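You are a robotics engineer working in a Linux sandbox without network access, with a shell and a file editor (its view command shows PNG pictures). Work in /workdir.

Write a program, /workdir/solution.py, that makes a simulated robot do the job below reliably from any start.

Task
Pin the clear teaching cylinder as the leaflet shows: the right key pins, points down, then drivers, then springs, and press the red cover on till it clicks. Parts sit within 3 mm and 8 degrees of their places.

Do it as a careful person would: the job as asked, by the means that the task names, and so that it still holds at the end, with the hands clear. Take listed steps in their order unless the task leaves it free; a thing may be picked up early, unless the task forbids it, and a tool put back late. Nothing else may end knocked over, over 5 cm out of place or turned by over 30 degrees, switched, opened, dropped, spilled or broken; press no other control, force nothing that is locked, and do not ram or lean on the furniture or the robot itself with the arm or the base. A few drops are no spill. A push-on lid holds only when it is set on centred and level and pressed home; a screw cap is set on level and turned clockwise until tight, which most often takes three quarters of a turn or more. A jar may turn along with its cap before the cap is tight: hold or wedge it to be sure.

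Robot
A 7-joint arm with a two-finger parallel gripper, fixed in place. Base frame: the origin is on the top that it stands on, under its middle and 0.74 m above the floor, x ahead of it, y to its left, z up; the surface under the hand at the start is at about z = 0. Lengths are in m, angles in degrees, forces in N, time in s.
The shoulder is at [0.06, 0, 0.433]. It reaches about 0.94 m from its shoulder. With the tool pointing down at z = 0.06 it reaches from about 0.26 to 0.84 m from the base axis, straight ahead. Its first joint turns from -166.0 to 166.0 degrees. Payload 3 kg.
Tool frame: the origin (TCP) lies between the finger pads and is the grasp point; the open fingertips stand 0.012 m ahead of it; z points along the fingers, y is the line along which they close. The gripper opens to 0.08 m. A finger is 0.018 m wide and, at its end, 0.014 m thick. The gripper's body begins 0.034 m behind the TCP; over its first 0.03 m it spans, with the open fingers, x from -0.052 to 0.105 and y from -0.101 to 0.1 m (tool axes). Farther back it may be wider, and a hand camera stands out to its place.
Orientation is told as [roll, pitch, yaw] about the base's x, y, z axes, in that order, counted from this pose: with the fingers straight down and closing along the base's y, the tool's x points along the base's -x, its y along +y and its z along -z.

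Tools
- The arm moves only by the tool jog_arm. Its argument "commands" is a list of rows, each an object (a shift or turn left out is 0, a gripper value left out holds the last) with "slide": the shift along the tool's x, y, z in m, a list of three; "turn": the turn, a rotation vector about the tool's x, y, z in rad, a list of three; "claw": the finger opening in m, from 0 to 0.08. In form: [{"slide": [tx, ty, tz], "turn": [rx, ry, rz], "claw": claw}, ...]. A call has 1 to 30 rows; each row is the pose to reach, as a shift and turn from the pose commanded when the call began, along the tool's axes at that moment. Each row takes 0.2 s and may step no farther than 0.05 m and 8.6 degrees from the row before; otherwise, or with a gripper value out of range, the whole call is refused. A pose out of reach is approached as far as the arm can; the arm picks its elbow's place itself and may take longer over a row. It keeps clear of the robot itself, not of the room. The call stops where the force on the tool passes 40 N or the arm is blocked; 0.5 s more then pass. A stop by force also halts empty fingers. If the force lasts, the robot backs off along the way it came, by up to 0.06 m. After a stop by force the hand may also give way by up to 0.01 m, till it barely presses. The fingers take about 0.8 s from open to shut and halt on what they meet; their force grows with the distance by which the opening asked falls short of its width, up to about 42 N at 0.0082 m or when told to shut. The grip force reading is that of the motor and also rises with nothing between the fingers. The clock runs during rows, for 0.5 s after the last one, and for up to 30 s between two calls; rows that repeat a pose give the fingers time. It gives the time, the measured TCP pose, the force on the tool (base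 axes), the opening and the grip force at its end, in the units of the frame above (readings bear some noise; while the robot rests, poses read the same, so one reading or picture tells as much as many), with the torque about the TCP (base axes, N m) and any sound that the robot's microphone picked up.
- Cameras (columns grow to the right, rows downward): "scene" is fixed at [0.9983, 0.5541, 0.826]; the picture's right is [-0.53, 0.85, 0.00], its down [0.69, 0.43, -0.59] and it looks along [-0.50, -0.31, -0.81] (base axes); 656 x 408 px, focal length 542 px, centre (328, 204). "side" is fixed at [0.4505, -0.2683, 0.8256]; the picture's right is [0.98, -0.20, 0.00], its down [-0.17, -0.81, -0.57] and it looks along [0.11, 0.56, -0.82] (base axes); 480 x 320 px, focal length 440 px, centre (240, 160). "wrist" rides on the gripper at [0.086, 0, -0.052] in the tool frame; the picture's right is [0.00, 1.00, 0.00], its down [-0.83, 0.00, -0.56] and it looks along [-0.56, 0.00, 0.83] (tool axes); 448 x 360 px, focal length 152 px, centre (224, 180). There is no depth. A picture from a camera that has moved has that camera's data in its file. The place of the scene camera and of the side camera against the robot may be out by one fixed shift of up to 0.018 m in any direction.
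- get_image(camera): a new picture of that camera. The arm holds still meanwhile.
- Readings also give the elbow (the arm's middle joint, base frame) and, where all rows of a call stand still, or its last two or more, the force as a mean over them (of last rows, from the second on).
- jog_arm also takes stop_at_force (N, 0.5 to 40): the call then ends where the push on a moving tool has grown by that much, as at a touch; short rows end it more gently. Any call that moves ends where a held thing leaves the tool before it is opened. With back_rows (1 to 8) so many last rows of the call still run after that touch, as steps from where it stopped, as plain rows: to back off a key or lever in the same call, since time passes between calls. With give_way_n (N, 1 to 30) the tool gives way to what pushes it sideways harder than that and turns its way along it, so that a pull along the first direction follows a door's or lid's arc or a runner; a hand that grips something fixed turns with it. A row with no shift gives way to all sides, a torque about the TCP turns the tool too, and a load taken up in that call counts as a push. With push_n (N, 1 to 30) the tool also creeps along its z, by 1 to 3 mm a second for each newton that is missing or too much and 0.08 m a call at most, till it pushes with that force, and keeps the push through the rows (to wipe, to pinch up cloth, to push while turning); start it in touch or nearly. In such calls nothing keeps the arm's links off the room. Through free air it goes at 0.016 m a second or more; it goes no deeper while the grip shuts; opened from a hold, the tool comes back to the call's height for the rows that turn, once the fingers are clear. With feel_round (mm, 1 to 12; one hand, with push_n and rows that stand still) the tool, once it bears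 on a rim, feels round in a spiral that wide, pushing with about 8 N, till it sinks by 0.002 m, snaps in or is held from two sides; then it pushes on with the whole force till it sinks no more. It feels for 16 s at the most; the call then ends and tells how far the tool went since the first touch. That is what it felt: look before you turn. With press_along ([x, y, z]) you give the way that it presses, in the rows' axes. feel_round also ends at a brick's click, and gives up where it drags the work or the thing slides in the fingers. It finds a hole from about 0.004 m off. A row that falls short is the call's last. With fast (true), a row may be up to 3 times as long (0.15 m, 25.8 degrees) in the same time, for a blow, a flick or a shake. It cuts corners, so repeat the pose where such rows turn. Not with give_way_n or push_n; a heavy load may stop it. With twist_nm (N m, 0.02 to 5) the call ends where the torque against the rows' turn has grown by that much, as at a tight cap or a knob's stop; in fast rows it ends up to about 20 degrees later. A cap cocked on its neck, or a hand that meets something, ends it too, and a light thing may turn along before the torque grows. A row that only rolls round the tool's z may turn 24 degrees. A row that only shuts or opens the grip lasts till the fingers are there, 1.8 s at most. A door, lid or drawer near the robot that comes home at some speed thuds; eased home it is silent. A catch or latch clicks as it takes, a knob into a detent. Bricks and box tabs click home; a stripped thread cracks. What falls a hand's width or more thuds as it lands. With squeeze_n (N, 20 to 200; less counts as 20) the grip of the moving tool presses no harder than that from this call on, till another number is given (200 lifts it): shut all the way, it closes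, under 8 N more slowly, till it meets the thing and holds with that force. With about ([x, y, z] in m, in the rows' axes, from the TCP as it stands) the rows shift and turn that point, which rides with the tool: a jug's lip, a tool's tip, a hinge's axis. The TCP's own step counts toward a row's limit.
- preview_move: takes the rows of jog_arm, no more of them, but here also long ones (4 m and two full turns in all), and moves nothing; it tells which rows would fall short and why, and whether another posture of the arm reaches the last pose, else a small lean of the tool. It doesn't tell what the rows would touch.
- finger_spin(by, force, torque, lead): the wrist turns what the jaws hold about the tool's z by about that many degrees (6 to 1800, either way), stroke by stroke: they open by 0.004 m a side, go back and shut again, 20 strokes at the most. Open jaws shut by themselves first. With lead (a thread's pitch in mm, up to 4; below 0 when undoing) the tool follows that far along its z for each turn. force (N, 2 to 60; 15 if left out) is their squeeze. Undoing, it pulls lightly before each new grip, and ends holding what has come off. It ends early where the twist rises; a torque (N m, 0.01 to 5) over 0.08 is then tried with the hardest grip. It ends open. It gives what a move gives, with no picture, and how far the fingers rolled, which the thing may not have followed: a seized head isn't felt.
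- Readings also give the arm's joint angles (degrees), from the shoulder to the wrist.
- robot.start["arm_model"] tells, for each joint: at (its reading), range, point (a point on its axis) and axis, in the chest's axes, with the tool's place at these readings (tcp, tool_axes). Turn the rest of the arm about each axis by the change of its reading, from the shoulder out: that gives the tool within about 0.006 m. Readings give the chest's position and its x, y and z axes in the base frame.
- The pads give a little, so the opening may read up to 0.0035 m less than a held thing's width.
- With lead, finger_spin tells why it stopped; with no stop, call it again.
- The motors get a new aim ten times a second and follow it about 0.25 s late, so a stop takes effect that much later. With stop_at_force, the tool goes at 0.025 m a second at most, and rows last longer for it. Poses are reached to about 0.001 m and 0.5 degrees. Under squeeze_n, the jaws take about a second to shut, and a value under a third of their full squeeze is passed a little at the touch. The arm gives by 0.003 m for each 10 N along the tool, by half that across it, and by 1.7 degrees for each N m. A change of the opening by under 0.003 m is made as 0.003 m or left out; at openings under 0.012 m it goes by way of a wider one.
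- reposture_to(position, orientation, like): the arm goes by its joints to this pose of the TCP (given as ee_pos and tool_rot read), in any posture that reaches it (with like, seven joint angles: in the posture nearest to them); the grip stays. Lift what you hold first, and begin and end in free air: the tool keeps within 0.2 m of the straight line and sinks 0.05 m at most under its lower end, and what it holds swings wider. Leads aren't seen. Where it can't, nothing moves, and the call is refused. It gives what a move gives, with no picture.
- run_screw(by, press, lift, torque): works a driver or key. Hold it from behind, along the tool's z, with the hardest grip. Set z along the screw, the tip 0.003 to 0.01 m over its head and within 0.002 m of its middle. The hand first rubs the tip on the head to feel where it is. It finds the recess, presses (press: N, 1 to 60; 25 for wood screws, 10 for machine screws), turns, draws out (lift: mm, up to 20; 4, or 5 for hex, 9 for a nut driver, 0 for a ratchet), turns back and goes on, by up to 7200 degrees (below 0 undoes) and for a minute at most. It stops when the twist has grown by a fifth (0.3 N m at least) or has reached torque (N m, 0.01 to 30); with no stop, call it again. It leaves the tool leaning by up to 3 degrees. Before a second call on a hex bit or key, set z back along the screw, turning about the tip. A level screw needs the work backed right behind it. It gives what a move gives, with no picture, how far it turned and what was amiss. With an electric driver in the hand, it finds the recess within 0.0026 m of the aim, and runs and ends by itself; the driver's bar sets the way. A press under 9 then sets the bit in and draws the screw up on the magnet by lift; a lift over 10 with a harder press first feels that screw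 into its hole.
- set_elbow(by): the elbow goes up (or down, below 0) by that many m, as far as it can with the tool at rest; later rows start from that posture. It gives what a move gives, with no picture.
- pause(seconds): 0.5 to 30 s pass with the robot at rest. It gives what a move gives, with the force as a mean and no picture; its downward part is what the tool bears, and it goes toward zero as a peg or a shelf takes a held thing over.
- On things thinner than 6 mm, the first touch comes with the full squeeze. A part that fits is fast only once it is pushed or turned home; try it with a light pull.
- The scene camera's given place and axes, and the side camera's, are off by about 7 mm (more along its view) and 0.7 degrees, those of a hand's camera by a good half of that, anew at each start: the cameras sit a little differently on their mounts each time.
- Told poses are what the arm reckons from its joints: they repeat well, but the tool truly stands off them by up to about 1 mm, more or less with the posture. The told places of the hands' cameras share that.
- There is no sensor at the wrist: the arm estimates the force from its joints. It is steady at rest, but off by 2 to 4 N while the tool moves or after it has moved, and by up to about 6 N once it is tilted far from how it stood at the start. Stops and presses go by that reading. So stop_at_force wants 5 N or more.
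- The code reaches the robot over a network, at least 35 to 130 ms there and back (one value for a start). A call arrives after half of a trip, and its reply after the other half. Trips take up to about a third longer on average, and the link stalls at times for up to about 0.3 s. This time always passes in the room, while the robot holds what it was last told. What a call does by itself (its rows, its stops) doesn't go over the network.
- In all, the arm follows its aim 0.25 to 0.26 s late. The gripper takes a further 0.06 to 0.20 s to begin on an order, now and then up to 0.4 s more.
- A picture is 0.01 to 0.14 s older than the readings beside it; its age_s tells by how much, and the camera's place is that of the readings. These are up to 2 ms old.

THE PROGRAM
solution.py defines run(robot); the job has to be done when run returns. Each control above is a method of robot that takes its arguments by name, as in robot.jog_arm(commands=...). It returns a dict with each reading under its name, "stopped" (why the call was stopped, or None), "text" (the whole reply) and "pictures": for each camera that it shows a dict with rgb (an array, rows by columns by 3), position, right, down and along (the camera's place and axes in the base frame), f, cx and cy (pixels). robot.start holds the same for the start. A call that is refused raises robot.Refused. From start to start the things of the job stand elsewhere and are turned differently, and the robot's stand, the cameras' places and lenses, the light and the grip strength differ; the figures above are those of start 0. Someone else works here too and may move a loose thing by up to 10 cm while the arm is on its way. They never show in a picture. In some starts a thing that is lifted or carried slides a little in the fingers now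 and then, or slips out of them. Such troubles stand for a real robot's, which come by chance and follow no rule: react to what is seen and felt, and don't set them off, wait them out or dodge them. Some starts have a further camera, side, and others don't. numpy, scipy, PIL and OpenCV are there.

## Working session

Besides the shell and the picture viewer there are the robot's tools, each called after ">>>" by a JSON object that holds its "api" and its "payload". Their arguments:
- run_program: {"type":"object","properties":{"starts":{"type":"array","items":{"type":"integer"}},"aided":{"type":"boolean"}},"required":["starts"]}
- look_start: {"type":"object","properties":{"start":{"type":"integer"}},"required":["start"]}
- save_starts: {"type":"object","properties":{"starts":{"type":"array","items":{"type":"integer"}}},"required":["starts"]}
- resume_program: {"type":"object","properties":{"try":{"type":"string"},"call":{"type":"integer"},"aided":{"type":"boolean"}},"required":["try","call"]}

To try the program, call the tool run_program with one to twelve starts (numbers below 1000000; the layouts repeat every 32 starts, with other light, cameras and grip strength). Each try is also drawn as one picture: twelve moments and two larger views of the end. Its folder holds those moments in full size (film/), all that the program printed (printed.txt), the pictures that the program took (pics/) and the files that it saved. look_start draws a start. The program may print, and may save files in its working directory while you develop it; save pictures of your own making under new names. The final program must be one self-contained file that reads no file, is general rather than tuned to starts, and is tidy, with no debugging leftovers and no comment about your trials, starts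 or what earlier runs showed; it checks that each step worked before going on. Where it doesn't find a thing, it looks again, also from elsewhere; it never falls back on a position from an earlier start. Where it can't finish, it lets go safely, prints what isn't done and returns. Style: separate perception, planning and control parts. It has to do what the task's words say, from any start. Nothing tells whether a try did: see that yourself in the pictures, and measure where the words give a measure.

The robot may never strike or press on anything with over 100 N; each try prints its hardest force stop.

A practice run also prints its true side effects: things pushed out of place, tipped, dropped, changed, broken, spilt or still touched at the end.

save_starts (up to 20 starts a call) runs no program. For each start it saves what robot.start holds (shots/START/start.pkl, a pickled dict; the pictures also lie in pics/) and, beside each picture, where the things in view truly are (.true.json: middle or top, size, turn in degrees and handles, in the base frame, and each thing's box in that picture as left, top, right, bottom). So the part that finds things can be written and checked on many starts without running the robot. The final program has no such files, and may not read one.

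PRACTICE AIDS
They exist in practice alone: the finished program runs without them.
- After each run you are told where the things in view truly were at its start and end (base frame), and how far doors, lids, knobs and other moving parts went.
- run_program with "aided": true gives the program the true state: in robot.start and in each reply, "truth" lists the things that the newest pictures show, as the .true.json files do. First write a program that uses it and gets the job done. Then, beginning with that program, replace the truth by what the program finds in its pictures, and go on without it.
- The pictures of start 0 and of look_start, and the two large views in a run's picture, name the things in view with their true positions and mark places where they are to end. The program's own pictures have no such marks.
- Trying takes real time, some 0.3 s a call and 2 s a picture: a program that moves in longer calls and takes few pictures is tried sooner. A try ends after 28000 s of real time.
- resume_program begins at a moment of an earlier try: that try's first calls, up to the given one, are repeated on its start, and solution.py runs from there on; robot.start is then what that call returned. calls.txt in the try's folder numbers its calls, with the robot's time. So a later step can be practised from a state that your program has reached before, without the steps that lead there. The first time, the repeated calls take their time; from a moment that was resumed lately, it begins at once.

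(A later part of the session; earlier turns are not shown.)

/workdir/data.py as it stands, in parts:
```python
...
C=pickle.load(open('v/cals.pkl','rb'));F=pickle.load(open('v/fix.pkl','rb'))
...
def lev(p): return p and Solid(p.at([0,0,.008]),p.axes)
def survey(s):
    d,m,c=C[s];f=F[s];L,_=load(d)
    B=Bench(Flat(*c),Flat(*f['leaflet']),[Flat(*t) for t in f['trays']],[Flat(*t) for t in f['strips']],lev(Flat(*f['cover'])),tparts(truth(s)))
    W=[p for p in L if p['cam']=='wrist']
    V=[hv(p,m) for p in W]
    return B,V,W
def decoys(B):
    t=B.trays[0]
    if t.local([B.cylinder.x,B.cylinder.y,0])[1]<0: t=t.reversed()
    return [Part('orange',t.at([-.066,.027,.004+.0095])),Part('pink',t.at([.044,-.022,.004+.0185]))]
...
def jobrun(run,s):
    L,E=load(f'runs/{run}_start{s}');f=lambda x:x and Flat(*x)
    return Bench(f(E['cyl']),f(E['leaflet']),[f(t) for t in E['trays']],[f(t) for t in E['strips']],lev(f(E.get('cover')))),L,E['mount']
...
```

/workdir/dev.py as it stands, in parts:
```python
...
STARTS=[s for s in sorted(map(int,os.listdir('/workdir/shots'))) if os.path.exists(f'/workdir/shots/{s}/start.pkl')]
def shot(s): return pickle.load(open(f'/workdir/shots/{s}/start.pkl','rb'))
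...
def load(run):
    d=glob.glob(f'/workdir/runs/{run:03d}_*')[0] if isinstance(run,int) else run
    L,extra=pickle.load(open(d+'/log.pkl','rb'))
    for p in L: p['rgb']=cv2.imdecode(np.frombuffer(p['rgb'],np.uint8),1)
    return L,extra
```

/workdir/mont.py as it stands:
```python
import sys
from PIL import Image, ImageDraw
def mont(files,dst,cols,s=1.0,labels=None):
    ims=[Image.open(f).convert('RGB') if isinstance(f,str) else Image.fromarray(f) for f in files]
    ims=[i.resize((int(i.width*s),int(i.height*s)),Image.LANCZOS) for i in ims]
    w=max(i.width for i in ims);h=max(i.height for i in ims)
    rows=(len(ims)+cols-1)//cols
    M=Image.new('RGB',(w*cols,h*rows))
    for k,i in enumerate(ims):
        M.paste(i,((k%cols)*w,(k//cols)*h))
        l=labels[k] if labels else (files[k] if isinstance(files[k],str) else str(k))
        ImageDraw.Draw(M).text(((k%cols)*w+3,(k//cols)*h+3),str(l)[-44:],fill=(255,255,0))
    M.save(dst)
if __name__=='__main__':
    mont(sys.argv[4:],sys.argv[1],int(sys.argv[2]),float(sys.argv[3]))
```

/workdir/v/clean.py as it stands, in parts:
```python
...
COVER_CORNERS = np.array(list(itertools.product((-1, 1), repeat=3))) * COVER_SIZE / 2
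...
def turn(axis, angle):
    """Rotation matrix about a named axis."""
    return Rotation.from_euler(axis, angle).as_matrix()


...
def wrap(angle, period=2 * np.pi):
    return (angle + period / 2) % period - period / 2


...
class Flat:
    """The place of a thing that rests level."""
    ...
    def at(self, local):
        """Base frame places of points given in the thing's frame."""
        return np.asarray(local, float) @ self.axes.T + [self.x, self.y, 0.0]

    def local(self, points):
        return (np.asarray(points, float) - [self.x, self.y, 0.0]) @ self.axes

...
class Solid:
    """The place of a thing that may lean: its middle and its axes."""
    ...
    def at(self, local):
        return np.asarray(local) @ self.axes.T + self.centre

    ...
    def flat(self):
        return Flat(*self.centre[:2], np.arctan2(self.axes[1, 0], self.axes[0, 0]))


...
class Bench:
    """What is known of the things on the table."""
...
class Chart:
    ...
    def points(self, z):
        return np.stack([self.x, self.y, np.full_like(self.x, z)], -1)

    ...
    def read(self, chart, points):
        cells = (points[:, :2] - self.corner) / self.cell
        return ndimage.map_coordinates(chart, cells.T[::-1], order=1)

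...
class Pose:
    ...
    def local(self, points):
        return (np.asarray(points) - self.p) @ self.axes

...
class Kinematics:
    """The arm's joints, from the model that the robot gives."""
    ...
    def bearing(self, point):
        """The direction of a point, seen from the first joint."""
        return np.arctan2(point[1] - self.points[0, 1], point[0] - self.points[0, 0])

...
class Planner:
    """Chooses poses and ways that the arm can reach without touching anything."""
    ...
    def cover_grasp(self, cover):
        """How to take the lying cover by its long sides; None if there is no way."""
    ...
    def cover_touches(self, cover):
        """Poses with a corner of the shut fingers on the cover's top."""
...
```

```bash
cd /workdir && cat src/m_plan.py; cat devtrace.py
```

```text
# =============================================================================
# Planning
# =============================================================================

FINGERS_DOWN = np.diag([-1.0, 1.0, -1.0])
ACROSS = np.array([0.0, 1.0, 0.0])  # the tool's axis along which the fingers close
FINGER_REACH, FINGER_HALF_WIDTH, FINGER_THICKNESS = 0.012, 0.009, 0.014
CAMERA_PLACE = np.array([0.086, 0.0, -0.052])
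CAMERA_AXES = turn("zy", np.radians([90, -34.2]))
FOREARM = np.array([(0, -0.02, 0.064), (0, 0.03, 0.064), (0, 0.08, 0.064),  # balls: back from the wrist, aside, radius
                    (0.07, 0.08, 0.06), (0.14, 0.06, 0.06), (0.21, 0.02, 0.07), (0.28, 0, 0.07), (0.36, 0, 0.11)])
POST = ((-0.200, 0.135, 0.103), (-0.115, 0.218, 0.900))     # corners of the post behind the arm,
STAND = (((-0.220, -0.145, 0.066), (0.149, 0.218, 0.103)),  # of the slab that both are bolted to,
         ((-0.100, -0.100, 0.000), (0.100, 0.100, 0.066)),  # of its foot
         ((-0.090, -0.080, 0.103), (0.135, 0.080, 0.330)))  # and of the arm's base
CLEAR_OF_POST = np.radians([75, -15, 0, 140, 0, 55, 0])  # a plain posture, with the hand high
TRAVEL_Z = 0.18                            # a held part clears the cylinder with the TCP this high
APPROACH = 0.035                           # from so far above a grasp the camera takes its last look
SWINGS = np.radians([0, -45, 45, -90, 90, -135, 135, 180])
TOURS = ((1.0, 0.0), (1.4, 0.5), (0.75, -1.0), (1.2, -0.5))  # how wide each goes, and how the hand is turned
HANDY = 0.9                                # a grasp of the cover that costs less is near its middle and upright


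@dataclass
class Pose:
    """A pose of the tool.  Pitch above zero raises the camera's side; yaw is not wrapped."""
    p: np.ndarray
    yaw: float
    pitch: float = 0.0
    roll: float = 0.0

    @property
    def axes(self):
        return turn("xyz", [self.roll, self.pitch, self.yaw]) @ FINGERS_DOWN

    def at(self, local):
        return np.asarray(local) @ self.axes.T + self.p

    def local(self, points):
        return (np.asarray(points) - self.p) @ self.axes

    def moved(self, shift):
        return replace(self, p=self.p + shift)

    def at_height(self, z):
        return replace(self, p=np.array([self.p[0], self.p[1], z]))

    def is_like(self, other):
        return np.linalg.norm(self.p - other.p) < 0.02 and np.trace(self.axes.T @ other.axes) > 2.93

    def placing(self, local, point):
        """The pose with these axes that has a point of the tool at a given place."""
        return replace(self, p=point - self.axes @ local)

    def gripping(self, part, gap):
        """A part in the tool's frame, once the fingers have shut on its sides or on its ends."""
        axis = unit((part.axis @ self.axes + 1e-9) * (ACROSS if gap > 2.6 * RADIUS else 1 - ACROSS))
        return replace(part, centre=self.local(part.centre) * (1 - ACROSS), axis=axis)

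    def carrying(self, solid):
        """Where a solid that is given in the tool's frame is."""
        return Solid(self.at(solid.centre), self.axes @ solid.axes)

    def relative(self, solid):
        return Solid(self.local(solid.centre), self.axes.T @ solid.axes)

    def towards(self, other, step, angle_step):
        """Evenly spaced poses from here (left out) to another pose."""
        start, end = (np.r_[q.p, q.yaw, q.pitch, q.roll] for q in (self, other))
        way = end - start
        count = int(max(np.linalg.norm(way[:3]) / step, np.linalg.norm(way[3:]) / angle_step)) + 1
        return [Pose(x[:3], *x[3:]) for x in start + way * np.arange(1, count + 1)[:, None] / count]


class Kinematics:
    """The arm's joints, from the model that the robot gives."""

    def __init__(self, start):
        model, chest = start["arm_model"], np.array(start["chest axes"]).T
        origin = np.array(start["chest position"])
        self.zero, self.limits = np.radians(model["at"]), np.radians(model["range"])
        self.points = np.array(model["point"]) @ chest.T + origin
        self.axes = unit(np.array(model["axis"]) @ chest.T)
        self.tcp, self.tool = chest @ model["tcp"] + origin, chest @ np.array(model["tool_axes"]).T

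    def bearing(self, point):
        """The direction of a point, seen from the first joint."""
        return np.arctan2(point[1] - self.points[0, 1], point[0] - self.points[0, 0])

    def unwound(self, pose):
        """The same pose, with its yaw counted so that the last joint lies within its range."""
        middle = self.bearing(pose.p) - self.limits[6].mean()
        return replace(pose, yaw=middle + wrap(pose.yaw - middle))

    def forward(self, joints):
        turns = Rotation.from_rotvec(self.axes * (joints - self.zero)[:, None]).as_matrix()
        rotation, shift, points, axes = np.eye(3), np.zeros(3), [], []
        for point, axis, step in zip(self.points, self.axes, turns):
            points.append(rotation @ point + shift)
            axes.append(rotation @ axis)
            shift, rotation = shift + rotation @ (point - step @ point), rotation @ step
        return rotation @ self.tcp + shift, rotation @ self.tool, np.array(points), np.array(axes)

    def too_far(self, pose):
        """Whether the wrist can't get to a pose even with the arm stretched."""
        shoulder, elbow, wrist = self.points[[1, 3, 5]]
        near, far = (wrist - self.tcp) @ self.tool, pose.local(shoulder)
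        needed = np.hypot(np.hypot(*far[:2]) - np.hypot(*near[:2]), far[2] - near[2])
        return needed > np.linalg.norm(elbow - shoulder) + np.linalg.norm(wrist - elbow)

    def solve(self, pose, spare=0.1, start=None):
        """Joint angles for a pose, with some turn to spare in the last; None if there are none.

        They are those of the plain posture, elbow up; or, from a start, those that a straight move ends with.
        """
        if self.too_far(pose):
            return None
        bearing, goal = self.bearing(pose.p), pose.axes
        joints = np.array([bearing, 0.7, 0.0, 2.0, 0.0, 0.5, bearing - pose.yaw]) if start is None else start
        shares = np.array([1, 1, 0.4 if start is None else 1, 1, 1, 1, 1])
        low, high = self.limits[:, 0] + 0.05, self.limits[:, 1] - 0.05
        low[3], low[6], high[6] = np.radians(36), low[6] + spare, high[6] - spare
        for _ in range(40):
            joints = np.clip(joints, low, high)
            tcp, tool, points, axes = self.forward(joints)
            error = np.r_[pose.p - tcp, 0.3 * Rotation.from_matrix(goal @ tool.T).as_rotvec()]
            if np.linalg.norm(error) < 3e-4:
                return joints
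            jacobian = np.r_[np.cross(axes, tcp - points).T, 0.3 * axes.T] * shares
            step = jacobian.T @ np.linalg.solve(jacobian @ jacobian.T + 1e-4 * np.eye(6), error)
            joints = joints + step * shares * min(1.0, 0.4 / np.abs(step).max())
        return None

    def links(self, joints):
        """Balls (centres, radii) that hold the wrist and the forearm."""
        _, _, points, axes = self.forward(joints)
        return points[4] + FOREARM[:, :2] @ [-axes[4], axes[5]], FOREARM[:, 2]

    def self_motion(self, pose, start, end, halvings=4):
        """Postures that lead to another one while the tool stays at a pose; None if there are none."""
        first, middle, last = (self.forward(joints)[0] for joints in (start, (start + end) / 2, end))
        if np.linalg.norm(middle - (first + last) / 2) < 0.005:
            return [end]
        between = self.solve(pose, 0.0, (start + end) / 2) if halvings else None
        if between is None:
            return None
        halves = [self.self_motion(pose, *pair, halvings - 1) for pair in ((start, between), (between, end))]
        return halves[0] + halves[1] if all(halves) else None

    def way_to_plain(self, pose, joints):
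        """Postures that untwist the arm.  A wrist that has flipped swings round with the shoulder drawn back."""
        plain, shares = self.solve(pose, 0.0), np.linspace(0, 1, 8)[1:, None]
        if plain is None or np.abs(plain - joints).max() < np.radians(12):
            return []
        swing = joints + shares * (plain - joints) - 0.25 * np.sin(np.pi * shares) * np.eye(7)[1]
        return self.self_motion(pose, joints, plain) or list(swing)

    def way_off_post(self, joints):
        """If the post stands in the crook of the elbow, postures that open it and come back over the shoulder."""
        crook = np.r_[self.links(joints)[0], self.points[:1]][:, :2]
        if cv2.pointPolygonTest(crook.astype(np.float32), np.mean(POST, 0)[:2].tolist(), False) < 0:
            return []
        opened = np.r_[joints[:3], np.radians(45), joints[4:]]
        stops = [joints, opened, opened * [1, 1, 0, 1, 0, 1, 1], CLEAR_OF_POST]
        return [posture for pair in zip(stops, stops[1:]) for posture in np.linspace(*pair, 5)[1:]]


def box_surface(low, high, spacing):
    """Points on the faces of a box."""
    counts = np.ceil((np.array(high) - low) / spacing).astype(int) + 1
    cells = np.indices(counts).reshape(3, -1).T
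    cells = cells[((cells == 0) | (cells == counts - 1)).any(1)]
    return low + cells / (counts - 1) * (np.array(high) - low)


HAND_BODY = np.concatenate([box_surface(*box) for box in (
    ((-0.020, -0.102, -0.050), (0.020, 0.102, -0.034), 0.010),  # palm
    ((-0.032, -0.104, -0.125), (0.032, 0.104, -0.050), 0.018),
    ((-0.053, -0.017, -0.083), (-0.025, 0.017, -0.045), 0.010),  # block on its back
    ((0.070, -0.015, -0.084), (0.106, 0.015, -0.047), 0.010),   # camera
    ((0.030, -0.010, -0.095), (0.070, 0.010, -0.065), 0.015),
    ((-0.075, -0.075, -0.150), (0.050, 0.050, -0.105), 0.025),  # wrist
    ((-0.050, -0.050, -0.270), (0.050, 0.050, -0.150), 0.025))])
FINGER = np.concatenate([
    box_surface((-FINGER_HALF_WIDTH, 0, -0.009), (FINGER_HALF_WIDTH, FINGER_THICKNESS, FINGER_REACH), 0.004),
    box_surface((-0.010, 0.010, -0.019), (0.010, 0.021, -0.009), 0.006),
    box_surface((-0.011, 0.012, -0.034), (0.011, 0.027, -0.019), 0.008)])


def finger_points(gap):
    finger = FINGER + [0, gap / 2, 0]
    return np.r_[finger, finger * [1, -1, 1]]


SMALL_LOAD = finger_points(0.03)
COVER_SURFACE = box_surface(-COVER_SIZE / 2, COVER_SIZE / 2, 0.011)


def cover_load(held):
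    """Points, in the tool's frame, on the held cover and the fingers."""
    return np.r_[finger_points(COVER_SIZE[1]), held.at(COVER_SURFACE)]


class Obstacles:
    """Boxes, and round bars along a box's x axis, that the arm has to keep off."""

    def __init__(self):
        self.centres, self.axes, self.halves = np.zeros((0, 3)), np.zeros((0, 3, 3)), np.zeros((0, 3))
        self.is_round = np.zeros(0, bool)

    def add(self, centre, axes, size, is_round=False):
        self.centres, self.axes = np.r_[self.centres, [centre]], np.r_[self.axes, [axes]]
        self.halves, self.is_round = np.r_[self.halves, [np.array(size) / 2]], np.r_[self.is_round, is_round]

    def add_bar(self, centre, axes, length, radius):
        self.add(centre, axes, [length, 2 * radius, 2 * radius], is_round=True)

    def add_block(self, place, size, height):
        self.add(place.at([0, 0, height / 2]), place.axes, [size[0], size[1], height])

    def distances(self, points, which=slice(None)):
        """For each point, how far off the nearest obstacle is (below zero inside one)."""
        local, bars = np.abs((points - self.centres[which, None]) @ self.axes[which]), self.is_round[which]
        local[bars, :, 1], local[bars, :, 2] = np.hypot(local[bars, :, 1], local[bars, :, 2]), 0.0
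        local -= self.halves[which, None]
        distance = np.linalg.norm(np.maximum(local, 0), axis=2) + np.minimum(local.max(2), 0)
        return distance.min(0, initial=1.0)

    def clearance(self, points, enough=0.025):
        """The least distance of the points from the obstacles, if it is under `enough`."""
        low, high = points.min(0), points.max(0)
        extents = (np.abs(self.axes) @ self.halves[..., None])[..., 0]
        near = (np.abs(self.centres - (low + high) / 2) < extents + (high - low) / 2 + enough).all(1)
        return min(self.distances(points, near).min(), enough)




import functools,traceback
OUT=open('out.txt','w');EX={}
def fmt(x):
    if isinstance(x,Part): return '%s%s(%s %.2f)'%(x.kind,'' if x.stands else '_%.0f'%np.degrees(np.arctan2(x.axis[1],x.axis[0]))+('' if x.lies else '^%.0f'%np.degrees(np.arcsin(x.axis[2])))+'?'*int(x.is_doubtful),' '.join('%.1f'%v for v in x.centre*1e3),x.score)
    if isinstance(x,Option): return ('pinch' if x.is_pinch else 'opt')+'[%s %s g%.0f]'%(fmt(x.part),fmt(x.pose),x.gap*1e3)
    if isinstance(x,Pose): return 'P(%s|%.0f %.0f %.0f)'%(' '.join('%.1f'%v for v in x.p*1e3),*np.degrees([x.yaw,x.pitch,x.roll]))
    if isinstance(x,Flat): return 'F(%.1f %.1f %.1f)'%(x.x*1e3,x.y*1e3,np.degrees(x.yaw))
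    if isinstance(x,Solid): return 'S(%s|%s)'%(' '.join('%.1f'%v for v in x.centre*1e3),' '.join('%.1f'%v for v in Rotation.from_matrix(x.axes).as_euler('xyz',degrees=True)))
    if isinstance(x,(list,tuple)): return '['+' '.join(map(fmt,x))+']' if len(x)<4 and not any(isinstance(y,dict) for y in x) else '[%d]'%len(x)
    if isinstance(x,(View,Bench)): return ''
    if isinstance(x,float): return '%.4f'%x
    return str(x)[:60]
def say(*a): print(*a,file=OUT,flush=True)
DEPTH=[];QUIET=('release',)
def trace(cls,name,spy,quiet=False):
    f=getattr(cls,name)
    @functools.wraps(f)
    def g(self,*a,**k):
        DEPTH.append(name);spy.tag='/'.join(DEPTH);n=spy.n
        try: r=f(self,*a,**k)
        finally: DEPTH.pop();spy.tag='/'.join(DEPTH)
        if not(quiet and (r or name in QUIET or DEPTH[-1:]==['lower'])): say(' '*len(DEPTH)+name,'#%d-%d'%(n,spy.n),*map(fmt,a[:0 if name in('bear_down','see_held_cover') else 9]),'->',fmt(r),*EXTRA.get(name,lambda *_:())(self,spy,a,r))
        return r
    setattr(cls,name,g)
def near_truth(spy,p):
    T=spy.truth or []
    if not T: return None
    return min(T,key=lambda t:np.linalg.norm(np.array(t['centre'])-p))
def x_app(j,spy,a,r):
    t=r and near_truth(spy,r.part.centre)
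    return ('err',((r.part.centre-t['centre'])@r.pose.axes*1e3).round(1),t['name'][:6]) if t else ()
def x_sur(j,spy,a,r):
    b=j.bench;f=lambda p:p and (f(p.flat) if isinstance(p,Solid) else (p.x,p.y,p.yaw))
    EX.update(mount=j.arm.mount,cyl=f(b.cylinder),leaflet=f(b.leaflet),trays=[f(t) for t in b.trays],strips=[f(t) for t in b.strips]);EX.setdefault('cover',f(b.cover))
    return [fmt(b.cylinder),fmt(b.cover),len(b.trays),len(b.strips),*map(fmt,b.parts)]
def x_cyl(j,spy,a,r):
    T=[t for t in spy.truth or [] if t['centre'][2]>.135 and j.arm.gap<.016]
    return [fmt(j.bench.cylinder),*['inhand %s tilt %s'%((j.arm.pose.local(t['centre'])*1e3).round(1),t['tilt']) for t in T]]
def x_arm(arm,spy,a,r): return [fmt(arm.pose),arm.reading['force'],re.sub('stopped in row .*?: |the force on the tool changed.*|; the comm.*','',str(arm.reading['stopped']))[:70]]
def tcover(spy):
    T=[t for t in spy.truth or [] if 'cover' in t['name']]
    return ['true %s yaw %s tilt %s z %s'%(t['centre'],t['yaw'],t['tilt'],t['foot_top_z']) for t in T]
def x_cov(j,spy,a,r): return [fmt(j.bench.cover)]+tcover(spy)
def x_held(j,spy,a,r):
    s=j.arm.pose.carrying(r);c=j.bench.cylinder
    return ['same'*(r is a[0]),'on cyl',fmt(Solid(c.local(s.centre),c.axes.T@s.axes)),fmt(s)]+tcover(spy)
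EXTRA=dict(approach_cover=x_cov,find_cover=x_cov,drag_cover=x_cov,see_held_cover=x_held,centre_on=x_arm,bear_down=x_arm,approach=x_app,survey=x_sur,check_cylinder=x_cyl,feel_round=x_arm,lower=x_arm,move=x_arm)
def setup(robot):
    spy=Spy(robot)
    for n,f in list(vars(Job).items()):
        if callable(f) and n not in('__init__','planner','holds','work','candidates','wanted','is_ready'): trace(Job,n,spy,n in('travel','rise','choose','lift','release','hover'))
    trace(Arm,'bear_down',spy);trace(Arm,'lower',spy,True);trace(Arm,'move',spy,True)
    return spy
def dev_run(robot,main):
    spy=setup(robot)
    try: main(spy)
    except Exception: say(traceback.format_exc());print(traceback.format_exc()[-600:])
    finally: save_log(EX)
```

```bash
cd /workdir && cat dev.py | head -40; cat > t101.py <<'E'
from data import *
import time
B,L,m=jobrun('043',117);B.parts=decoys(B)
print(B.cylinder,B.strips,B.leaflet)
import inspect
print(inspect.getsource(shot))
K=Kinematics(shot(21))
print(K.points, K.limits*57.3)
for xy,y in (((.6283,.6059),125.8),((.5982,.5737),126.3),((.6911,.4826),126.7),((.6689,.4924),126.6)):
    c=Solid(np.r_[xy,.008],turn('z',np.radians(y)));B.cover=c
    P=Planner(K,B,c);t=time.time()
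    g=P.cover_grasp(c);print(xy,'r',np.hypot(*xy),'grasp',g and (g.cost,g.pose,g.gap),'strip gap',[ (s.local(c.at(COVER_CORNERS))[:,1]).round(3)[[0,2,4,6]] for s in B.strips][:2])
    print(len(P.cover_touches(c)),time.time()-t)
E
python3 t101.py; ls shots
```

```text
import glob,os,pickle,json,sys,types
src=''.join(open(f).read() for f in sorted(glob.glob('/workdir/src/*.py')))
exec(compile(src,'/workdir/v/all.py','exec'))
open('/workdir/v/all.py','w').write(src)
from mont import mont
np.set_printoptions(precision=4,suppress=True,linewidth=160)
STARTS=[s for s in sorted(map(int,os.listdir('/workdir/shots'))) if os.path.exists(f'/workdir/shots/{s}/start.pkl')]
def shot(s): return pickle.load(open(f'/workdir/shots/{s}/start.pkl','rb'))
def truth(s):
    T={}
    for f in glob.glob(f'/workdir/shots/{s}/pics/*.true.json'):
        for t in json.load(open(f))['things']: T[(t['name'],tuple(t['centre']))]=t
    return list(T.values())
def load(run):
    d=glob.glob(f'/workdir/runs/{run:03d}_*')[0] if isinstance(run,int) else run
    L,extra=pickle.load(open(d+'/log.pkl','rb'))
    for p in L: p['rgb']=cv2.imdecode(np.frombuffer(p['rgb'],np.uint8),1)
    return L,extra
Flat(x=np.float64(0.4786507551882454), y=np.float64(0.38683670197859704), yaw=np.float64(0.7902831235907221)) [Flat(x=np.float64(0.4049449699831346), y=np.float64(0.19633530817747913), yaw=np.float64(2.2548533715428394)), Flat(x=np.float64(0.6337939084108815), y=np.float64(0.4483707055643012), yaw=np.float64(2.350064030832576))] Flat(x=np.float64(0.31391986339113254), y=np.float64(0.49902236141945827), yaw=np.float64(0.5349851973846254))
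def shot(s): return pickle.load(open(f'/workdir/shots/{s}/start.pkl','rb'))

[[ 0.0599  0.0001  0.4329]
 [ 0.0599  0.0001  0.4329]
 [-0.006  -0.0592  0.7362]
 [ 0.0508 -0.0041  0.7594]
 [ 0.3014  0.2349  0.574 ]
 [ 0.3014  0.2349  0.574 ]
 [ 0.3652  0.2954  0.467 ]] [[-164.0121  164.0121]
 [ -99.0073   99.0073]
 [-164.0121  164.0121]
 [   6.0004  174.0128]
 [-164.0121  164.0121]
 [ -33.0024  179.0132]
 [-209.0154  119.0088]]
(0.6283, 0.6059) r 0.8728549134879175 grasp None strip gap [array([-0.445, -0.412, -0.452, -0.419]), array([-0.113, -0.08 , -0.133, -0.101])]
10 1.2121217250823975
(0.5982, 0.5737) r 0.8288395079869202 grasp None strip gap [array([-0.401, -0.368, -0.408, -0.375]), array([-0.07 , -0.037, -0.089, -0.056])]
10 1.7853755950927734
(0.6911, 0.4826) r 0.8429246526232342 grasp None strip gap [array([-0.416, -0.383, -0.422, -0.389]), array([-0.072, -0.039, -0.09 , -0.058])]
10 2.0597105026245117
(0.6689, 0.4924) r 0.8305931434824153 grasp None strip gap [array([-0.405, -0.372, -0.411, -0.378]), array([-0.063, -0.03 , -0.081, -0.049])]
10 0.548058271408081
0
1
10
11
12
13
14
15
16
17
18
19
2
20
21
3
38
4
5
7
8
9
```

```bash
cd /workdir && ls -d runs/*start53 runs/*start21 runs/*start85; for d in runs/*start53 runs/*start21; do echo $d; grep -E "drag_cover|take_cover|press_cover" $d/out.txt | cut -c1-240; done; echo; for d in runs/03[67]_* runs/043_*; do echo $d $(grep -cE "drag_cover" $d/out.txt); done
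```

```text
runs/008_start21
runs/011_start21
runs/014_start21
runs/025_start53
runs/025_start53
  drag_cover #312-321 P(626.2 602.5 29.9|47 -20 0) P(584.8 591.3 28.9|47 -10 0) -> None S(579.5 589.4 8.0|0.0 0.0 118.4) true [0.586, 0.593, 0.008] yaw 126.0 tilt 0 z [0.0, 0.016]
  take_cover #322-326 opt[None P(585.9 577.7 17.4|118 -10 0) g48] -> None
  drag_cover #327-336 P(587.0 590.5 28.4|23 -10 0) P(596.0 567.2 27.8|23 -5 0) -> None S(589.9 568.1 8.0|0.0 0.0 119.2) true [0.594, 0.57, 0.008] yaw 126.0 tilt 0 z [0.0, 0.016]
  take_cover #337-341 opt[None P(590.6 566.9 17.4|119 -10 0) g48] -> None
  drag_cover #342-353 P(591.8 567.5 30.5|227 20 0) P(576.4 587.7 28.5|227 2 0) -> None S(579.2 589.9 8.0|0.0 0.0 132.0) true [0.576, 0.587, 0.008] yaw 126.0 tilt 0 z [0.0, 0.016]
  drag_cover #354-360 P(580.2 586.6 29.4|24 -10 0) P(590.0 563.7 28.2|24 -1 0) -> None S(576.6 587.2 7.7|0.3 0.1 125.6) true [0.576, 0.587, 0.008] yaw 126.0 tilt 0 z [0.0, 0.016]
  take_cover #361-370 opt[None P(578.2 585.0 18.1|126 -20 0) g48] -> S(1.4 -0.1 11.0|180.0 -20.4 179.8)
 press_cover #385-391 -> None
runs/008_start21
runs/011_start21
runs/014_start21
  drag_cover #32-40 -> None F(586.2 592.4 127.1) true [0.586, 0.592, 0.008] yaw 127.0 tilt 0 z [0.0, 0.016]
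 take_cover #32-40 -> None
  drag_cover #41-49 -> None F(553.6 622.1 127.0) true [0.554, 0.622, 0.008] yaw 127.0 tilt 0 z [0.0, 0.016]
 take_cover #41-49 -> None
  drag_cover #50-58 -> None F(536.3 602.8 131.4) true [0.536, 0.603, 0.008] yaw 132.0 tilt 0 z [0.0, 0.016]
 take_cover #50-58 -> None
 take_cover #59-66 -> S(0.0 0.1 9.9|179.9 -10.3 180.0)
 press_cover #80-89 -> True

runs/036_start33 1
runs/036_start35 1
runs/036_start41 1
runs/036_start47 0
runs/036_start49 0
runs/036_start51 0
runs/036_start75 1
runs/036_start77 1
runs/037_start34 0
runs/037_start37 4
runs/037_start39 0
runs/037_start42 0
runs/037_start44 0
runs/037_start46 0
runs/037_start81 0
runs/037_start82 0
runs/043_start100 1
runs/043_start101 2
runs/043_start103 0
runs/043_start111 0
runs/043_start113 0
runs/043_start117 3
runs/043_start97 1
runs/043_start98 0ls: cannot access 'runs/*start85': No such file or directory
grep: runs/008_start21/out.txt: No such file or directory
```

```bash
cd /workdir && cat > t102.py <<'E'
from data import *
for s in [s for s in C if s in F and s in STARTS]:
    B,_,_=survey(s);B.parts=decoys(B);K=Kinematics(shot(s));c=B.cover
    l=B.cylinder.local(c.centre);sh=K.points[0]
    g=Planner(K,B,c).cover_grasp(c)
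    st=min(B.strips,key=lambda t:np.hypot(t.x-c.centre[0],t.y-c.centre[1]));ls=B.cylinder.local([st.x,st.y,0])
    print(s,'loc %.3f %.3f y%4.0f'%(l[0],l[1],np.degrees(wrap(c.flat.yaw-B.cylinder.yaw,np.pi))),'r %.3f'%np.hypot(*(c.centre-sh)[:2]),'skew %3.0f'%np.degrees(wrap(c.flat.yaw-K.bearing(c.centre),np.pi)),'strip %.3f %.3f y%4.0f'%(ls[0],ls[1],np.degrees(wrap(st.yaw-B.cylinder.yaw,np.pi))),'cyl r %.3f'%np.hypot(B.cylinder.x-sh[0],B.cylinder.y-sh[1]),'shoulder in cyl',B.cylinder.local(sh)[:2],'cost',g and round(g.cost,2))
E
python3 t102.py
```

```text
1 loc 0.278 -0.055 y -21 r 0.828 skew  -2 strip 0.158 -0.130 y -89 cyl r 0.549 shoulder in cyl [-0.5049  0.2154] cost 1.11
10 loc 0.225 -0.123 y -74 r 0.725 skew -58 strip 0.137 -0.004 y -89 cyl r 0.478 shoulder in cyl [-0.4725  0.0729] cost 0.05
13 loc 0.292 -0.039 y  16 r 0.813 skew  23 strip 0.140 -0.050 y  88 cyl r 0.518 shoulder in cyl [-0.5149  0.0559] cost 0.92
14 loc 0.244 -0.126 y  78 r 0.744 skew -87 strip 0.150 -0.066 y  90 cyl r 0.478 shoulder in cyl [-0.4724  0.0727] cost 0.03
15 loc 0.259 0.017 y  37 r 0.741 skew  52 strip 0.151 -0.064 y -90 cyl r 0.503 shoulder in cyl [-0.4552  0.2144] cost 0.0
16 loc 0.246 -0.035 y -74 r 0.784 skew -62 strip 0.144 -0.065 y -89 cyl r 0.537 shoulder in cyl [-0.5224  0.1224] cost 0.49
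17 loc 0.265 -0.141 y  33 r 0.408 skew -14 strip 0.149 -0.065 y  90 cyl r 0.565 shoulder in cyl [0.5425 0.1577] cost 0.01
20 loc 0.290 -0.153 y  67 r 0.368 skew   7 strip 0.149 -0.064 y -90 cyl r 0.503 shoulder in cyl [0.4748 0.1661] cost 0.0
21 loc 0.257 0.048 y  81 r 0.830 skew  79 strip 0.150 -0.066 y  90 cyl r 0.573 shoulder in cyl [-0.5723  0.0238] cost None
38 loc 0.267 0.060 y  71 r 0.725 skew  76 strip 0.151 -0.064 y  90 cyl r 0.470 shoulder in cyl [-0.4551  0.1156] cost 0.01
4 loc 0.281 0.041 y -19 r 0.808 skew -13 strip 0.151 -0.066 y  90 cyl r 0.537 shoulder in cyl [-0.5224  0.1233] cost None
8 loc 0.262 0.068 y -51 r 0.786 skew -47 strip 0.151 -0.065 y  90 cyl r 0.537 shoulder in cyl [-0.5226  0.1229] cost 0.48
```

```bash
cd /workdir && cat > t103.py <<'E'
from data import *
out={}
for d in sorted(glob.glob('runs/02[45]_*')+glob.glob('runs/03[67]_*')+glob.glob('runs/043_*')):
    s=int(d.split('start')[1])
    try: L,E=pickle.load(open(d+'/log.pkl','rb'))
    except Exception as e: continue
    if E.get('cover') and E.get('leaflet') and len(E['strips'])==2: out[s%32]={k:E[k] for k in ('cyl','leaflet','trays','strips','cover')}
for s in C:
    if s in F and s%32 not in out:
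        out[s%32]=dict(cyl=C[s][2],**{k:F[s][k] for k in ('leaflet','trays','strips','cover')})
pickle.dump(out,open('v/benches.pkl','wb'))
print(sorted(out))
E
python3 t103.py; cat >> data.py <<'E'
def bench_of(s):
    E=pickle.load(open('/workdir/v/benches.pkl','rb'))[s];f=lambda x:Flat(*x)
    B=Bench(f(E['cyl']),f(E['leaflet']),[f(t) for t in E['trays']],[f(t) for t in E['strips']],lev(f(E['cover'])));B.parts=decoys(B);return B
E
cat > t102.py <<'E'
from data import *
for s in sorted(pickle.load(open('v/benches.pkl','rb'))):
    B=bench_of(s);K=Kinematics(shot(s if s!=6 else 38));c=B.cover
    l=B.cylinder.local(c.centre);sh=K.points[0]
    g=Planner(K,B,c).cover_grasp(c)
    st=min(B.strips,key=lambda t:np.hypot(t.x-c.centre[0],t.y-c.centre[1]));ls=B.cylinder.local([st.x,st.y,0])
    print(s,'loc %.3f %.3f y%4.0f'%(l[0],l[1],np.degrees(wrap(c.flat.yaw-B.cylinder.yaw,np.pi))),'r %.3f'%np.hypot(*(c.centre-sh)[:2]),'skew %3.0f'%np.degrees(wrap(c.flat.yaw-K.bearing(c.centre),np.pi)),'strip %.3f %.3f y%4.0f'%(ls[0],ls[1],np.degrees(wrap(st.yaw-B.cylinder.yaw,np.pi))),'cyl r %.3f'%np.hypot(B.cylinder.x-sh[0],B.cylinder.y-sh[1]),'sh',B.cylinder.local(sh)[:2],'leaf',B.cylinder.local([B.leaflet.x,B.leaflet.y,0])[:2].round(2),'cost',g and round(g.cost,2))
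E
python3 t102.py
```

```text
[0, 1, 2, 3, 4, 5, 6, 7, 8, 9, 10, 11, 12, 13, 14, 15, 16, 17, 18, 19, 20, 21]
0 loc 0.254 -0.005 y  71 r 0.778 skew  73 strip 0.156 -0.054 y  87 cyl r 0.523 sh [-0.5228  0.0222] leaf [0.02 0.16] cost 0.45
1 loc 0.282 -0.056 y -22 r 0.833 skew  -3 strip 0.157 -0.130 y -89 cyl r 0.549 sh [-0.5049  0.2159] leaf [-0.05  0.18] cost 1.58
2 loc 0.250 0.007 y  59 r 0.771 skew  67 strip 0.155 -0.026 y  85 cyl r 0.525 sh [-0.5149  0.105 ] leaf [-0.06  0.21] cost 0.01
3 loc 0.248 -0.124 y -81 r 0.785 skew -70 strip 0.160 -0.076 y -86 cyl r 0.523 sh [-0.523   0.0228] leaf [-0.09  0.21] cost 0.96
4 loc 0.283 0.043 y -18 r 0.809 skew -13 strip 0.150 -0.065 y  90 cyl r 0.536 sh [-0.5222  0.1229] leaf [0.08 0.16] cost None
5 loc 0.241 -0.024 y  90 r 0.815 skew -87 strip 0.146 -0.085 y  89 cyl r 0.573 sh [-0.5722  0.0231] leaf [-0.12  0.17] cost None
6 loc 0.268 0.061 y  72 r 0.725 skew  76 strip 0.150 -0.064 y -90 cyl r 0.469 sh [-0.455   0.1153] leaf [0.06 0.22] cost 0.01
7 loc 0.302 0.036 y -23 r 0.776 skew -20 strip 0.151 -0.065 y  90 cyl r 0.478 sh [-0.4727  0.0725] leaf [-0.08  0.18] cost 0.45
8 loc 0.262 0.068 y -51 r 0.786 skew -47 strip 0.151 -0.065 y  90 cyl r 0.537 sh [-0.5226  0.1229] leaf [0.11 0.17] cost 0.48
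9 loc 0.286 -0.122 y  30 r 0.826 skew  47 strip 0.171 -0.044 y -88 cyl r 0.518 sh [-0.5048  0.1154] leaf [-0.1   0.13] cost 2.47
10 loc 0.226 -0.125 y -74 r 0.726 skew -58 strip 0.137 -0.006 y -89 cyl r 0.478 sh [-0.4725  0.0725] leaf [-0.04  0.2 ] cost 0.05
11 loc 0.318 -0.025 y  78 r 0.794 skew  88 strip 0.150 -0.065 y -90 cyl r 0.476 sh [-0.4646  0.1051] leaf [0.01 0.21] cost None
12 loc 0.293 0.000 y -57 r 0.766 skew -55 strip 0.153 -0.094 y -84 cyl r 0.473 sh [-0.4721  0.0234] leaf [0.08 0.16] cost 0.04
13 loc 0.297 -0.037 y  16 r 0.817 skew  22 strip 0.138 -0.049 y  88 cyl r 0.518 sh [-0.5151  0.0546] leaf [0.   0.19] cost 1.06
14 loc 0.245 -0.125 y  78 r 0.745 skew -86 strip 0.150 -0.065 y  90 cyl r 0.479 sh [-0.4731  0.0731] leaf [-0.13  0.2 ] cost 0.03
15 loc 0.261 0.016 y  37 r 0.743 skew  52 strip 0.150 -0.065 y  90 cyl r 0.503 sh [-0.4547  0.2148] leaf [0.11 0.17] cost 0.0
16 loc 0.253 -0.036 y -74 r 0.791 skew -62 strip 0.145 -0.066 y -89 cyl r 0.537 sh [-0.5225  0.1225] leaf [-0.03  0.18] cost 0.97
17 loc 0.266 -0.142 y  32 r 0.407 skew -16 strip 0.150 -0.065 y  90 cyl r 0.565 sh [0.5427 0.157 ] leaf [0.04 0.22] cost 0.01
18 loc 0.271 -0.071 y -48 r 0.768 skew -34 strip 0.150 -0.065 y  90 cyl r 0.488 sh [-0.4725  0.1223] leaf [0.01 0.17] cost 0.02
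19 loc 0.307 0.003 y -25 r 0.783 skew -20 strip 0.173 -0.039 y  88 cyl r 0.478 sh [-0.4728  0.0726] leaf [0.11 0.16] cost 0.45
20 loc 0.292 -0.155 y  67 r 0.370 skew   6 strip 0.150 -0.065 y -90 cyl r 0.503 sh [0.4749 0.1656] leaf [-0.07  0.19] cost 0.0
21 loc 0.261 0.047 y  81 r 0.830 skew  79 strip 0.153 -0.067 y  89 cyl r 0.570 sh [-0.5694  0.0254] leaf [-0.04  0.2 ] cost None
```

```bash
cd /workdir && cat > t104.py <<'E'
import glob,re,numpy as np
for d in sorted(glob.glob('runs/03[4-9]_*')+glob.glob('runs/04*_*')):
    try: o=open(d+'/out.txt').read().split('\n')
    except: continue
    t0=None
    for l in o:
        if 'approach_cover' in l:
            m=re.search(r'true \[(.*?)\] yaw (\S+)',l);t0=m and (np.array(eval(m[1])),float(m[2]))
        if l.strip().startswith('drag_cover') and t0:
            P=[np.array(list(map(float,(a+' '+b).split()))) for a,b in re.findall(r'P\((.*?)\|(.*?)\)',l)]
            m=re.search(r'true \[(.*?)\] yaw (\S+)',l)
            if not m: print(d,'no truth');continue
            mv=(np.array(eval(m[1]))-t0[0])[:2]*1e3;pl=(P[1]-P[0])[:2]
            print(d,'plan',pl.round(0),'moved',mv.round(0),'share %.2f'%(mv@pl/(pl@pl)),'turn',float(m[2])-t0[1],'hand',P[0][3:5],P[1][3:5],'cover yaw',t0[1])
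        if 'take_cover' in l: print('   ',l.strip()[:120])
E
python3 t104.py
```

```text
runs/036_start33 plan [-27.  33.] moved [-30.  33.] share 1.04 turn 1.0 hand [-19. -20.] [-19. -10.] cover yaw 158.0
    take_cover #402-410 opt[None P(817.0 -236.0 17.4|-21 -10 0) g48] -> S(0.7 0.6 10.4|179.6 10.4 -0.1)
runs/036_start35 plan [-39.  21.] moved [-39.  18.] share 0.97 turn 0.0 hand [ 34. -10.] [34. -1.] cover yaw 144.0
    take_cover #326-334 opt[None P(668.9 459.9 16.0|144 0 0) g48] -> S(-0.1 -0.2 8.6|-179.9 -0.3 -179.7)
runs/036_start41 plan [-14.  67.] moved [-20.  66.] share 1.00 turn -11.0 hand [-17. -20.] [-17. -10.] cover yaw 30.0
    take_cover #327-333 opt[None P(832.7 -170.2 17.4|20 -10 0) g48] -> S(0.3 -0.1 9.5|-179.8 -10.6 179.7)
    take_cover #487-495 opt[None P(776.1 -198.9 16.2|37 0 0) g48] -> S(0.4 -0.1 7.9|179.7 -0.3 -180.0)
    take_cover #507-513 opt[None P(45.1 407.4 16.0|78 0 0) g48] -> S(-0.3 -0.0 7.9|-179.9 0.1 179.7)
    take_cover #321-329 opt[None P(659.3 501.6 17.0|20 -10 0) g48] -> S(0.3 -0.3 10.1|-179.9 -9.9 -179.8)
runs/036_start75 plan [ -7. -42.] moved [ -7. -44.] share 1.04 turn -3.0 hand [ 81. -10.] [81. -1.] cover yaw 168.0
    take_cover #334-341 opt[None P(183.3 738.5 16.0|165 0 0) g48] -> S(0.2 0.5 9.0|-179.8 -0.4 179.8)
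runs/036_start77 plan [ -5. -41.] moved [ -5. -46.] share 1.11 turn 1.0 hand [ 83. -16.] [83. -2.] cover yaw 105.0
    take_cover #345-351 opt[None P(147.1 763.5 16.0|106 0 0) g48] -> S(0.8 0.7 8.5|-179.8 -0.1 179.8)
    take_cover #453-459 opt[None P(159.1 765.5 16.0|149 0 0) g48] -> S(0.2 0.0 7.7|-179.8 -0.5 179.9)
    take_cover #496-499 opt[None P(231.0 603.8 18.9|0 30 0) g48] -> None
    take_cover #531-534 opt[None P(231.1 603.7 18.9|-0 30 0) g48] -> None
    take_cover #535-543 opt[None P(230.4 603.4 30.6|179 -20 0) g48] -> None
    take_cover #544-551 opt[None P(229.0 604.2 25.9|-1 10 0) g48] -> None
    take_cover #581-584 opt[None P(232.3 608.8 18.9|-0 30 0) g40] -> None
    take_cover #618-621 opt[None P(230.4 605.4 18.9|1 30 0) g48] -> None
    take_cover #656-659 opt[None P(231.2 605.4 18.9|1 30 0) g48] -> None
    take_cover #691-694 opt[None P(231.1 603.8 18.9|0 30 0) g48] -> None
    take_cover #695-703 opt[None P(242.0 603.7 28.7|179 -22 0) g48] -> None
    take_cover #734-737 opt[None P(232.1 609.5 18.9|-2 30 0) g40] -> None
    take_cover #770-773 opt[None P(231.0 605.1 18.9|1 30 0) g48] -> None
    take_cover #806-809 opt[None P(231.1 604.4 18.9|0 30 0) g48] -> None
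runs/037_start37 plan [-42.  -7.] moved [-44.  -9.] share 1.07 turn 0.0 hand [ 42. -16.] [42. -2.] cover yaw 140.0
runs/037_start37 plan [-29.  34.] moved [0. 0.] share 0.00 turn 0.0 hand [ 43. -10.] [43. -1.] cover yaw 140.0
runs/037_start37 plan [-22.   8.] moved [-23.   8.] share 1.01 turn 0.0 hand [ 43. -10.] [43. -1.] cover yaw 140.0
    take_cover #400-405 opt[None P(594.5 551.0 16.0|135 0 0) g48] -> None
runs/037_start37 plan [-30.  33.] moved [-32.  30.] share 0.97 turn 0.0 hand [225.  10.] [225.   1.] cover yaw 140.0
    take_cover #417-423 opt[None P(571.6 573.9 16.0|139 0 0) g48] -> S(-0.2 -0.2 7.8|179.6 -0.0 -179.9)
    take_cover #461-467 opt[None P(634.6 522.5 15.8|23 -10 0) g48] -> S(0.9 0.3 9.9|180.0 -10.2 180.0)
    take_cover #323-332 opt[None P(693.6 354.4 16.7|-29 0 0) g48] -> S(0.0 -0.7 7.7|179.5 0.3 0.1)
    take_cover #362-370 opt[None P(615.8 525.3 16.3|-12 0 0) g48] -> S(-0.5 -0.1 8.0|179.9 0.3 0.2)
    take_cover #320-326 opt[None P(707.5 369.0 15.4|123 0 0) g48] -> S(0.1 0.2 7.9|-179.8 -0.4 179.8)
    take_cover #443-450 opt[None P(44.5 406.0 16.0|78 0 0) g48] -> S(0.3 -0.0 8.2|-180.0 -0.1 -179.7)
    take_cover #429-437 opt[None P(723.0 388.1 16.8|-3 0 0) g48] -> S(-0.0 -0.5 8.9|-179.5 0.8 -0.1)
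    take_cover #44-47 opt[None P(230.8 603.8 18.9|0 30 0) g48] -> None
    take_cover #48-56 opt[None P(230.5 603.8 30.8|179 -20 0) g48] -> None
    take_cover #57-64 opt[None P(228.9 604.1 25.7|-1 10 0) g52] -> None
    take_cover #65-71 opt[None P(229.0 604.3 25.6|-1 10 0) g51] -> S(34.5 -0.4 15.3|-0.0 9.9 180.0)
    take_cover #82-94 opt[None P(144.5 754.4 16.5|-1 -22 0) g48] -> S(-42.7 0.2 27.2|0.0 21.9 -0.0)
    take_cover #105-111 opt[None P(203.1 723.5 115.0|179 -45 0) g48] -> None
    take_cover #140-143 opt[None P(316.6 690.0 33.9|-4 30 0) g31] -> None
runs/038_start34 plan [-43.  14.] moved [0. 0.] share 0.00 turn 0.0 hand [ 74. -10.] [74. -1.] cover yaw 179.0
runs/038_start34 plan [-43.  14.] moved [-43.  12.] share 0.99 turn -1.0 hand [ 74. -10.] [74. -1.] cover yaw 179.0
    take_cover #191-196 opt[None P(221.7 734.2 16.0|178 0 0) g48] -> None
    take_cover #197-203 opt[None P(220.4 733.4 16.6|178 0 0) g48] -> S(-0.1 0.0 7.7|0.0 0.2 -0.0)
    take_cover #211-221 opt[None P(174.5 755.3 16.5|-2 -22 0) g48] -> None
    take_cover #258-265 opt[None P(223.2 756.4 16.8|178 0 0) g48] -> None
    take_cover #266-276 opt[None P(173.8 757.9 17.3|-2 -22 0) g48] -> S(-42.3 -0.0 26.1|0.0 -22.4 180.0)
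    take_cover #287-297 opt[None P(203.1 723.4 115.0|178 -45 0) g48] -> S(29.1 0.1 42.3|180.0 -44.5 -0.0)
    take_cover #308-318 opt[None P(132.7 782.0 17.4|43 -10 0) g48] -> S(0.8 0.4 10.1|-180.0 -10.3 -180.0)
    take_cover #44-51 opt[None P(693.6 354.2 16.3|-29 0 0) g48] -> S(0.9 0.3 8.3|180.0 -0.1 -0.0)
    take_cover #111-117 opt[None P(544.0 267.7 28.8|36 30 0) g40] -> S(28.3 0.4 29.0|180.0 29.9 180.0)
    take_cover #43-51 opt[None P(707.6 369.2 15.9|123 0 0) g48] -> S(0.1 -0.2 8.3|180.0 -0.4 -180.0)
runs/040_start46 plan [111.  73.] moved [0. 0.] share 0.00 turn 0.0 hand [103. -35.] [103.  -4.] cover yaw 46.0
runs/041_start46 plan [90. 95.] moved [0. 0.] share 0.00 turn 0.0 hand [128. -16.] [128.  -2.] cover yaw 46.0
runs/041_start46 plan [90. 94.] moved [90. 86.] share 0.95 turn -2.0 hand [128. -20.] [128. -10.] cover yaw 46.0
    take_cover #226-231 opt[None P(586.0 303.8 26.0|44 0 0) g48] -> None
    take_cover #260-264 opt[None P(588.3 320.0 16.0|45 0 0) g48] -> None
    take_cover #265-268 opt[None P(578.7 312.5 23.3|44 10 0) g48] -> None
    take_cover #269-275 opt[None P(578.4 312.9 22.9|44 10 0) g51] -> S(-0.2 0.2 9.5|180.0 9.2 180.0)
    take_cover #283-289 opt[None P(615.1 496.0 16.0|-1 0 0) g48] -> S(0.3 0.4 7.7|-180.0 -0.2 180.0)
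runs/042_start46 plan [90. 94.] moved [0. 0.] share 0.00 turn 0.0 hand [128. -24.] [128. -12.] cover yaw 46.0
runs/042_start46 plan [90. 94.] moved [89. 88.] share 0.96 turn -1.0 hand [128. -24.] [128. -12.] cover yaw 46.0
    take_cover #60-65 opt[None P(588.1 305.5 26.0|45 0 0) g48] -> None
    take_cover #91-95 opt[None P(587.3 316.8 26.0|49 0 0) g48] -> None
    take_cover #96-102 opt[None P(577.6 314.0 25.7|45 10 0) g47] -> S(-0.9 -0.3 14.3|159.6 9.1 179.8)
    take_cover #111-117 opt[None P(615.0 538.3 16.0|135 0 0) g48] -> S(0.1 0.8 8.0|-180.0 -0.3 -180.0)
runs/043_start100 plan [  9. -43.] moved [  7. -44.] share 1.01 turn -1.0 hand [ 39. -16.] [39. -8.] cover yaw -153.0
    take_cover #414-417 opt[None P(679.2 461.0 16.0|27 0 0) g48] -> None
    take_cover #418-424 opt[None P(691.7 468.3 17.3|26 -10 0) g48] -> S(0.9 -0.8 10.7|179.9 -10.6 180.0)
runs/043_start101 plan [-43.  -8.] moved [0. 0.] share 0.00 turn 0.0 hand [ 42. -16.] [42. -8.] cover yaw 140.0
runs/043_start101 plan [-120.   44.] moved [-122.   41.] share 1.01 turn 0.0 hand [ 42. -20.] [42. -2.] cover yaw 140.0
    take_cover #345-353 opt[None P(549.4 584.5 15.8|140 0 0) g48] -> S(0.2 -0.2 7.8|180.0 -0.0 180.0)
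    take_cover #321-329 opt[None P(632.2 521.5 17.1|22 -10 0) g48] -> S(0.5 -0.5 9.3|-179.9 -10.4 179.8)
    take_cover #327-336 opt[None P(775.7 -197.7 16.0|37 0 0) g48] -> S(-0.1 0.5 8.3|180.0 -0.5 179.8)
    take_cover #329-335 opt[None P(44.6 407.0 16.0|77 0 0) g48] -> S(-1.0 0.6 8.4|179.6 -0.1 -179.9)
runs/043_start117 plan [-29. -31.] moved [-30. -32.] share 1.04 turn 0.0 hand [ 47. -24.] [ 47. -12.] cover yaw 126.0
runs/043_start117 plan [ 92. -92.] moved [ 93. -91.] share 1.00 turn 1.0 hand [ 47. -10.] [ 47. -10.] cover yaw 126.0
runs/043_start117 plan [-22.  10.] moved [-22.  10.] share 0.99 turn -1.0 hand [ 37. -10.] [37. -5.] cover yaw 127.0
runs/043_start97 plan [-27.  33.] moved [-30.  33.] share 1.05 turn 1.0 hand [-19. -24.] [-19. -12.] cover yaw 158.0
    take_cover #347-353 opt[None P(816.1 -237.9 17.7|-21 -10 0) g48] -> S(0.1 -0.2 9.7|180.0 10.1 0.0)
    take_cover #415-424 opt[None P(157.7 762.4 16.0|150 0 0) g48] -> S(-0.0 -0.4 8.2|-179.9 -0.3 -180.0)
```

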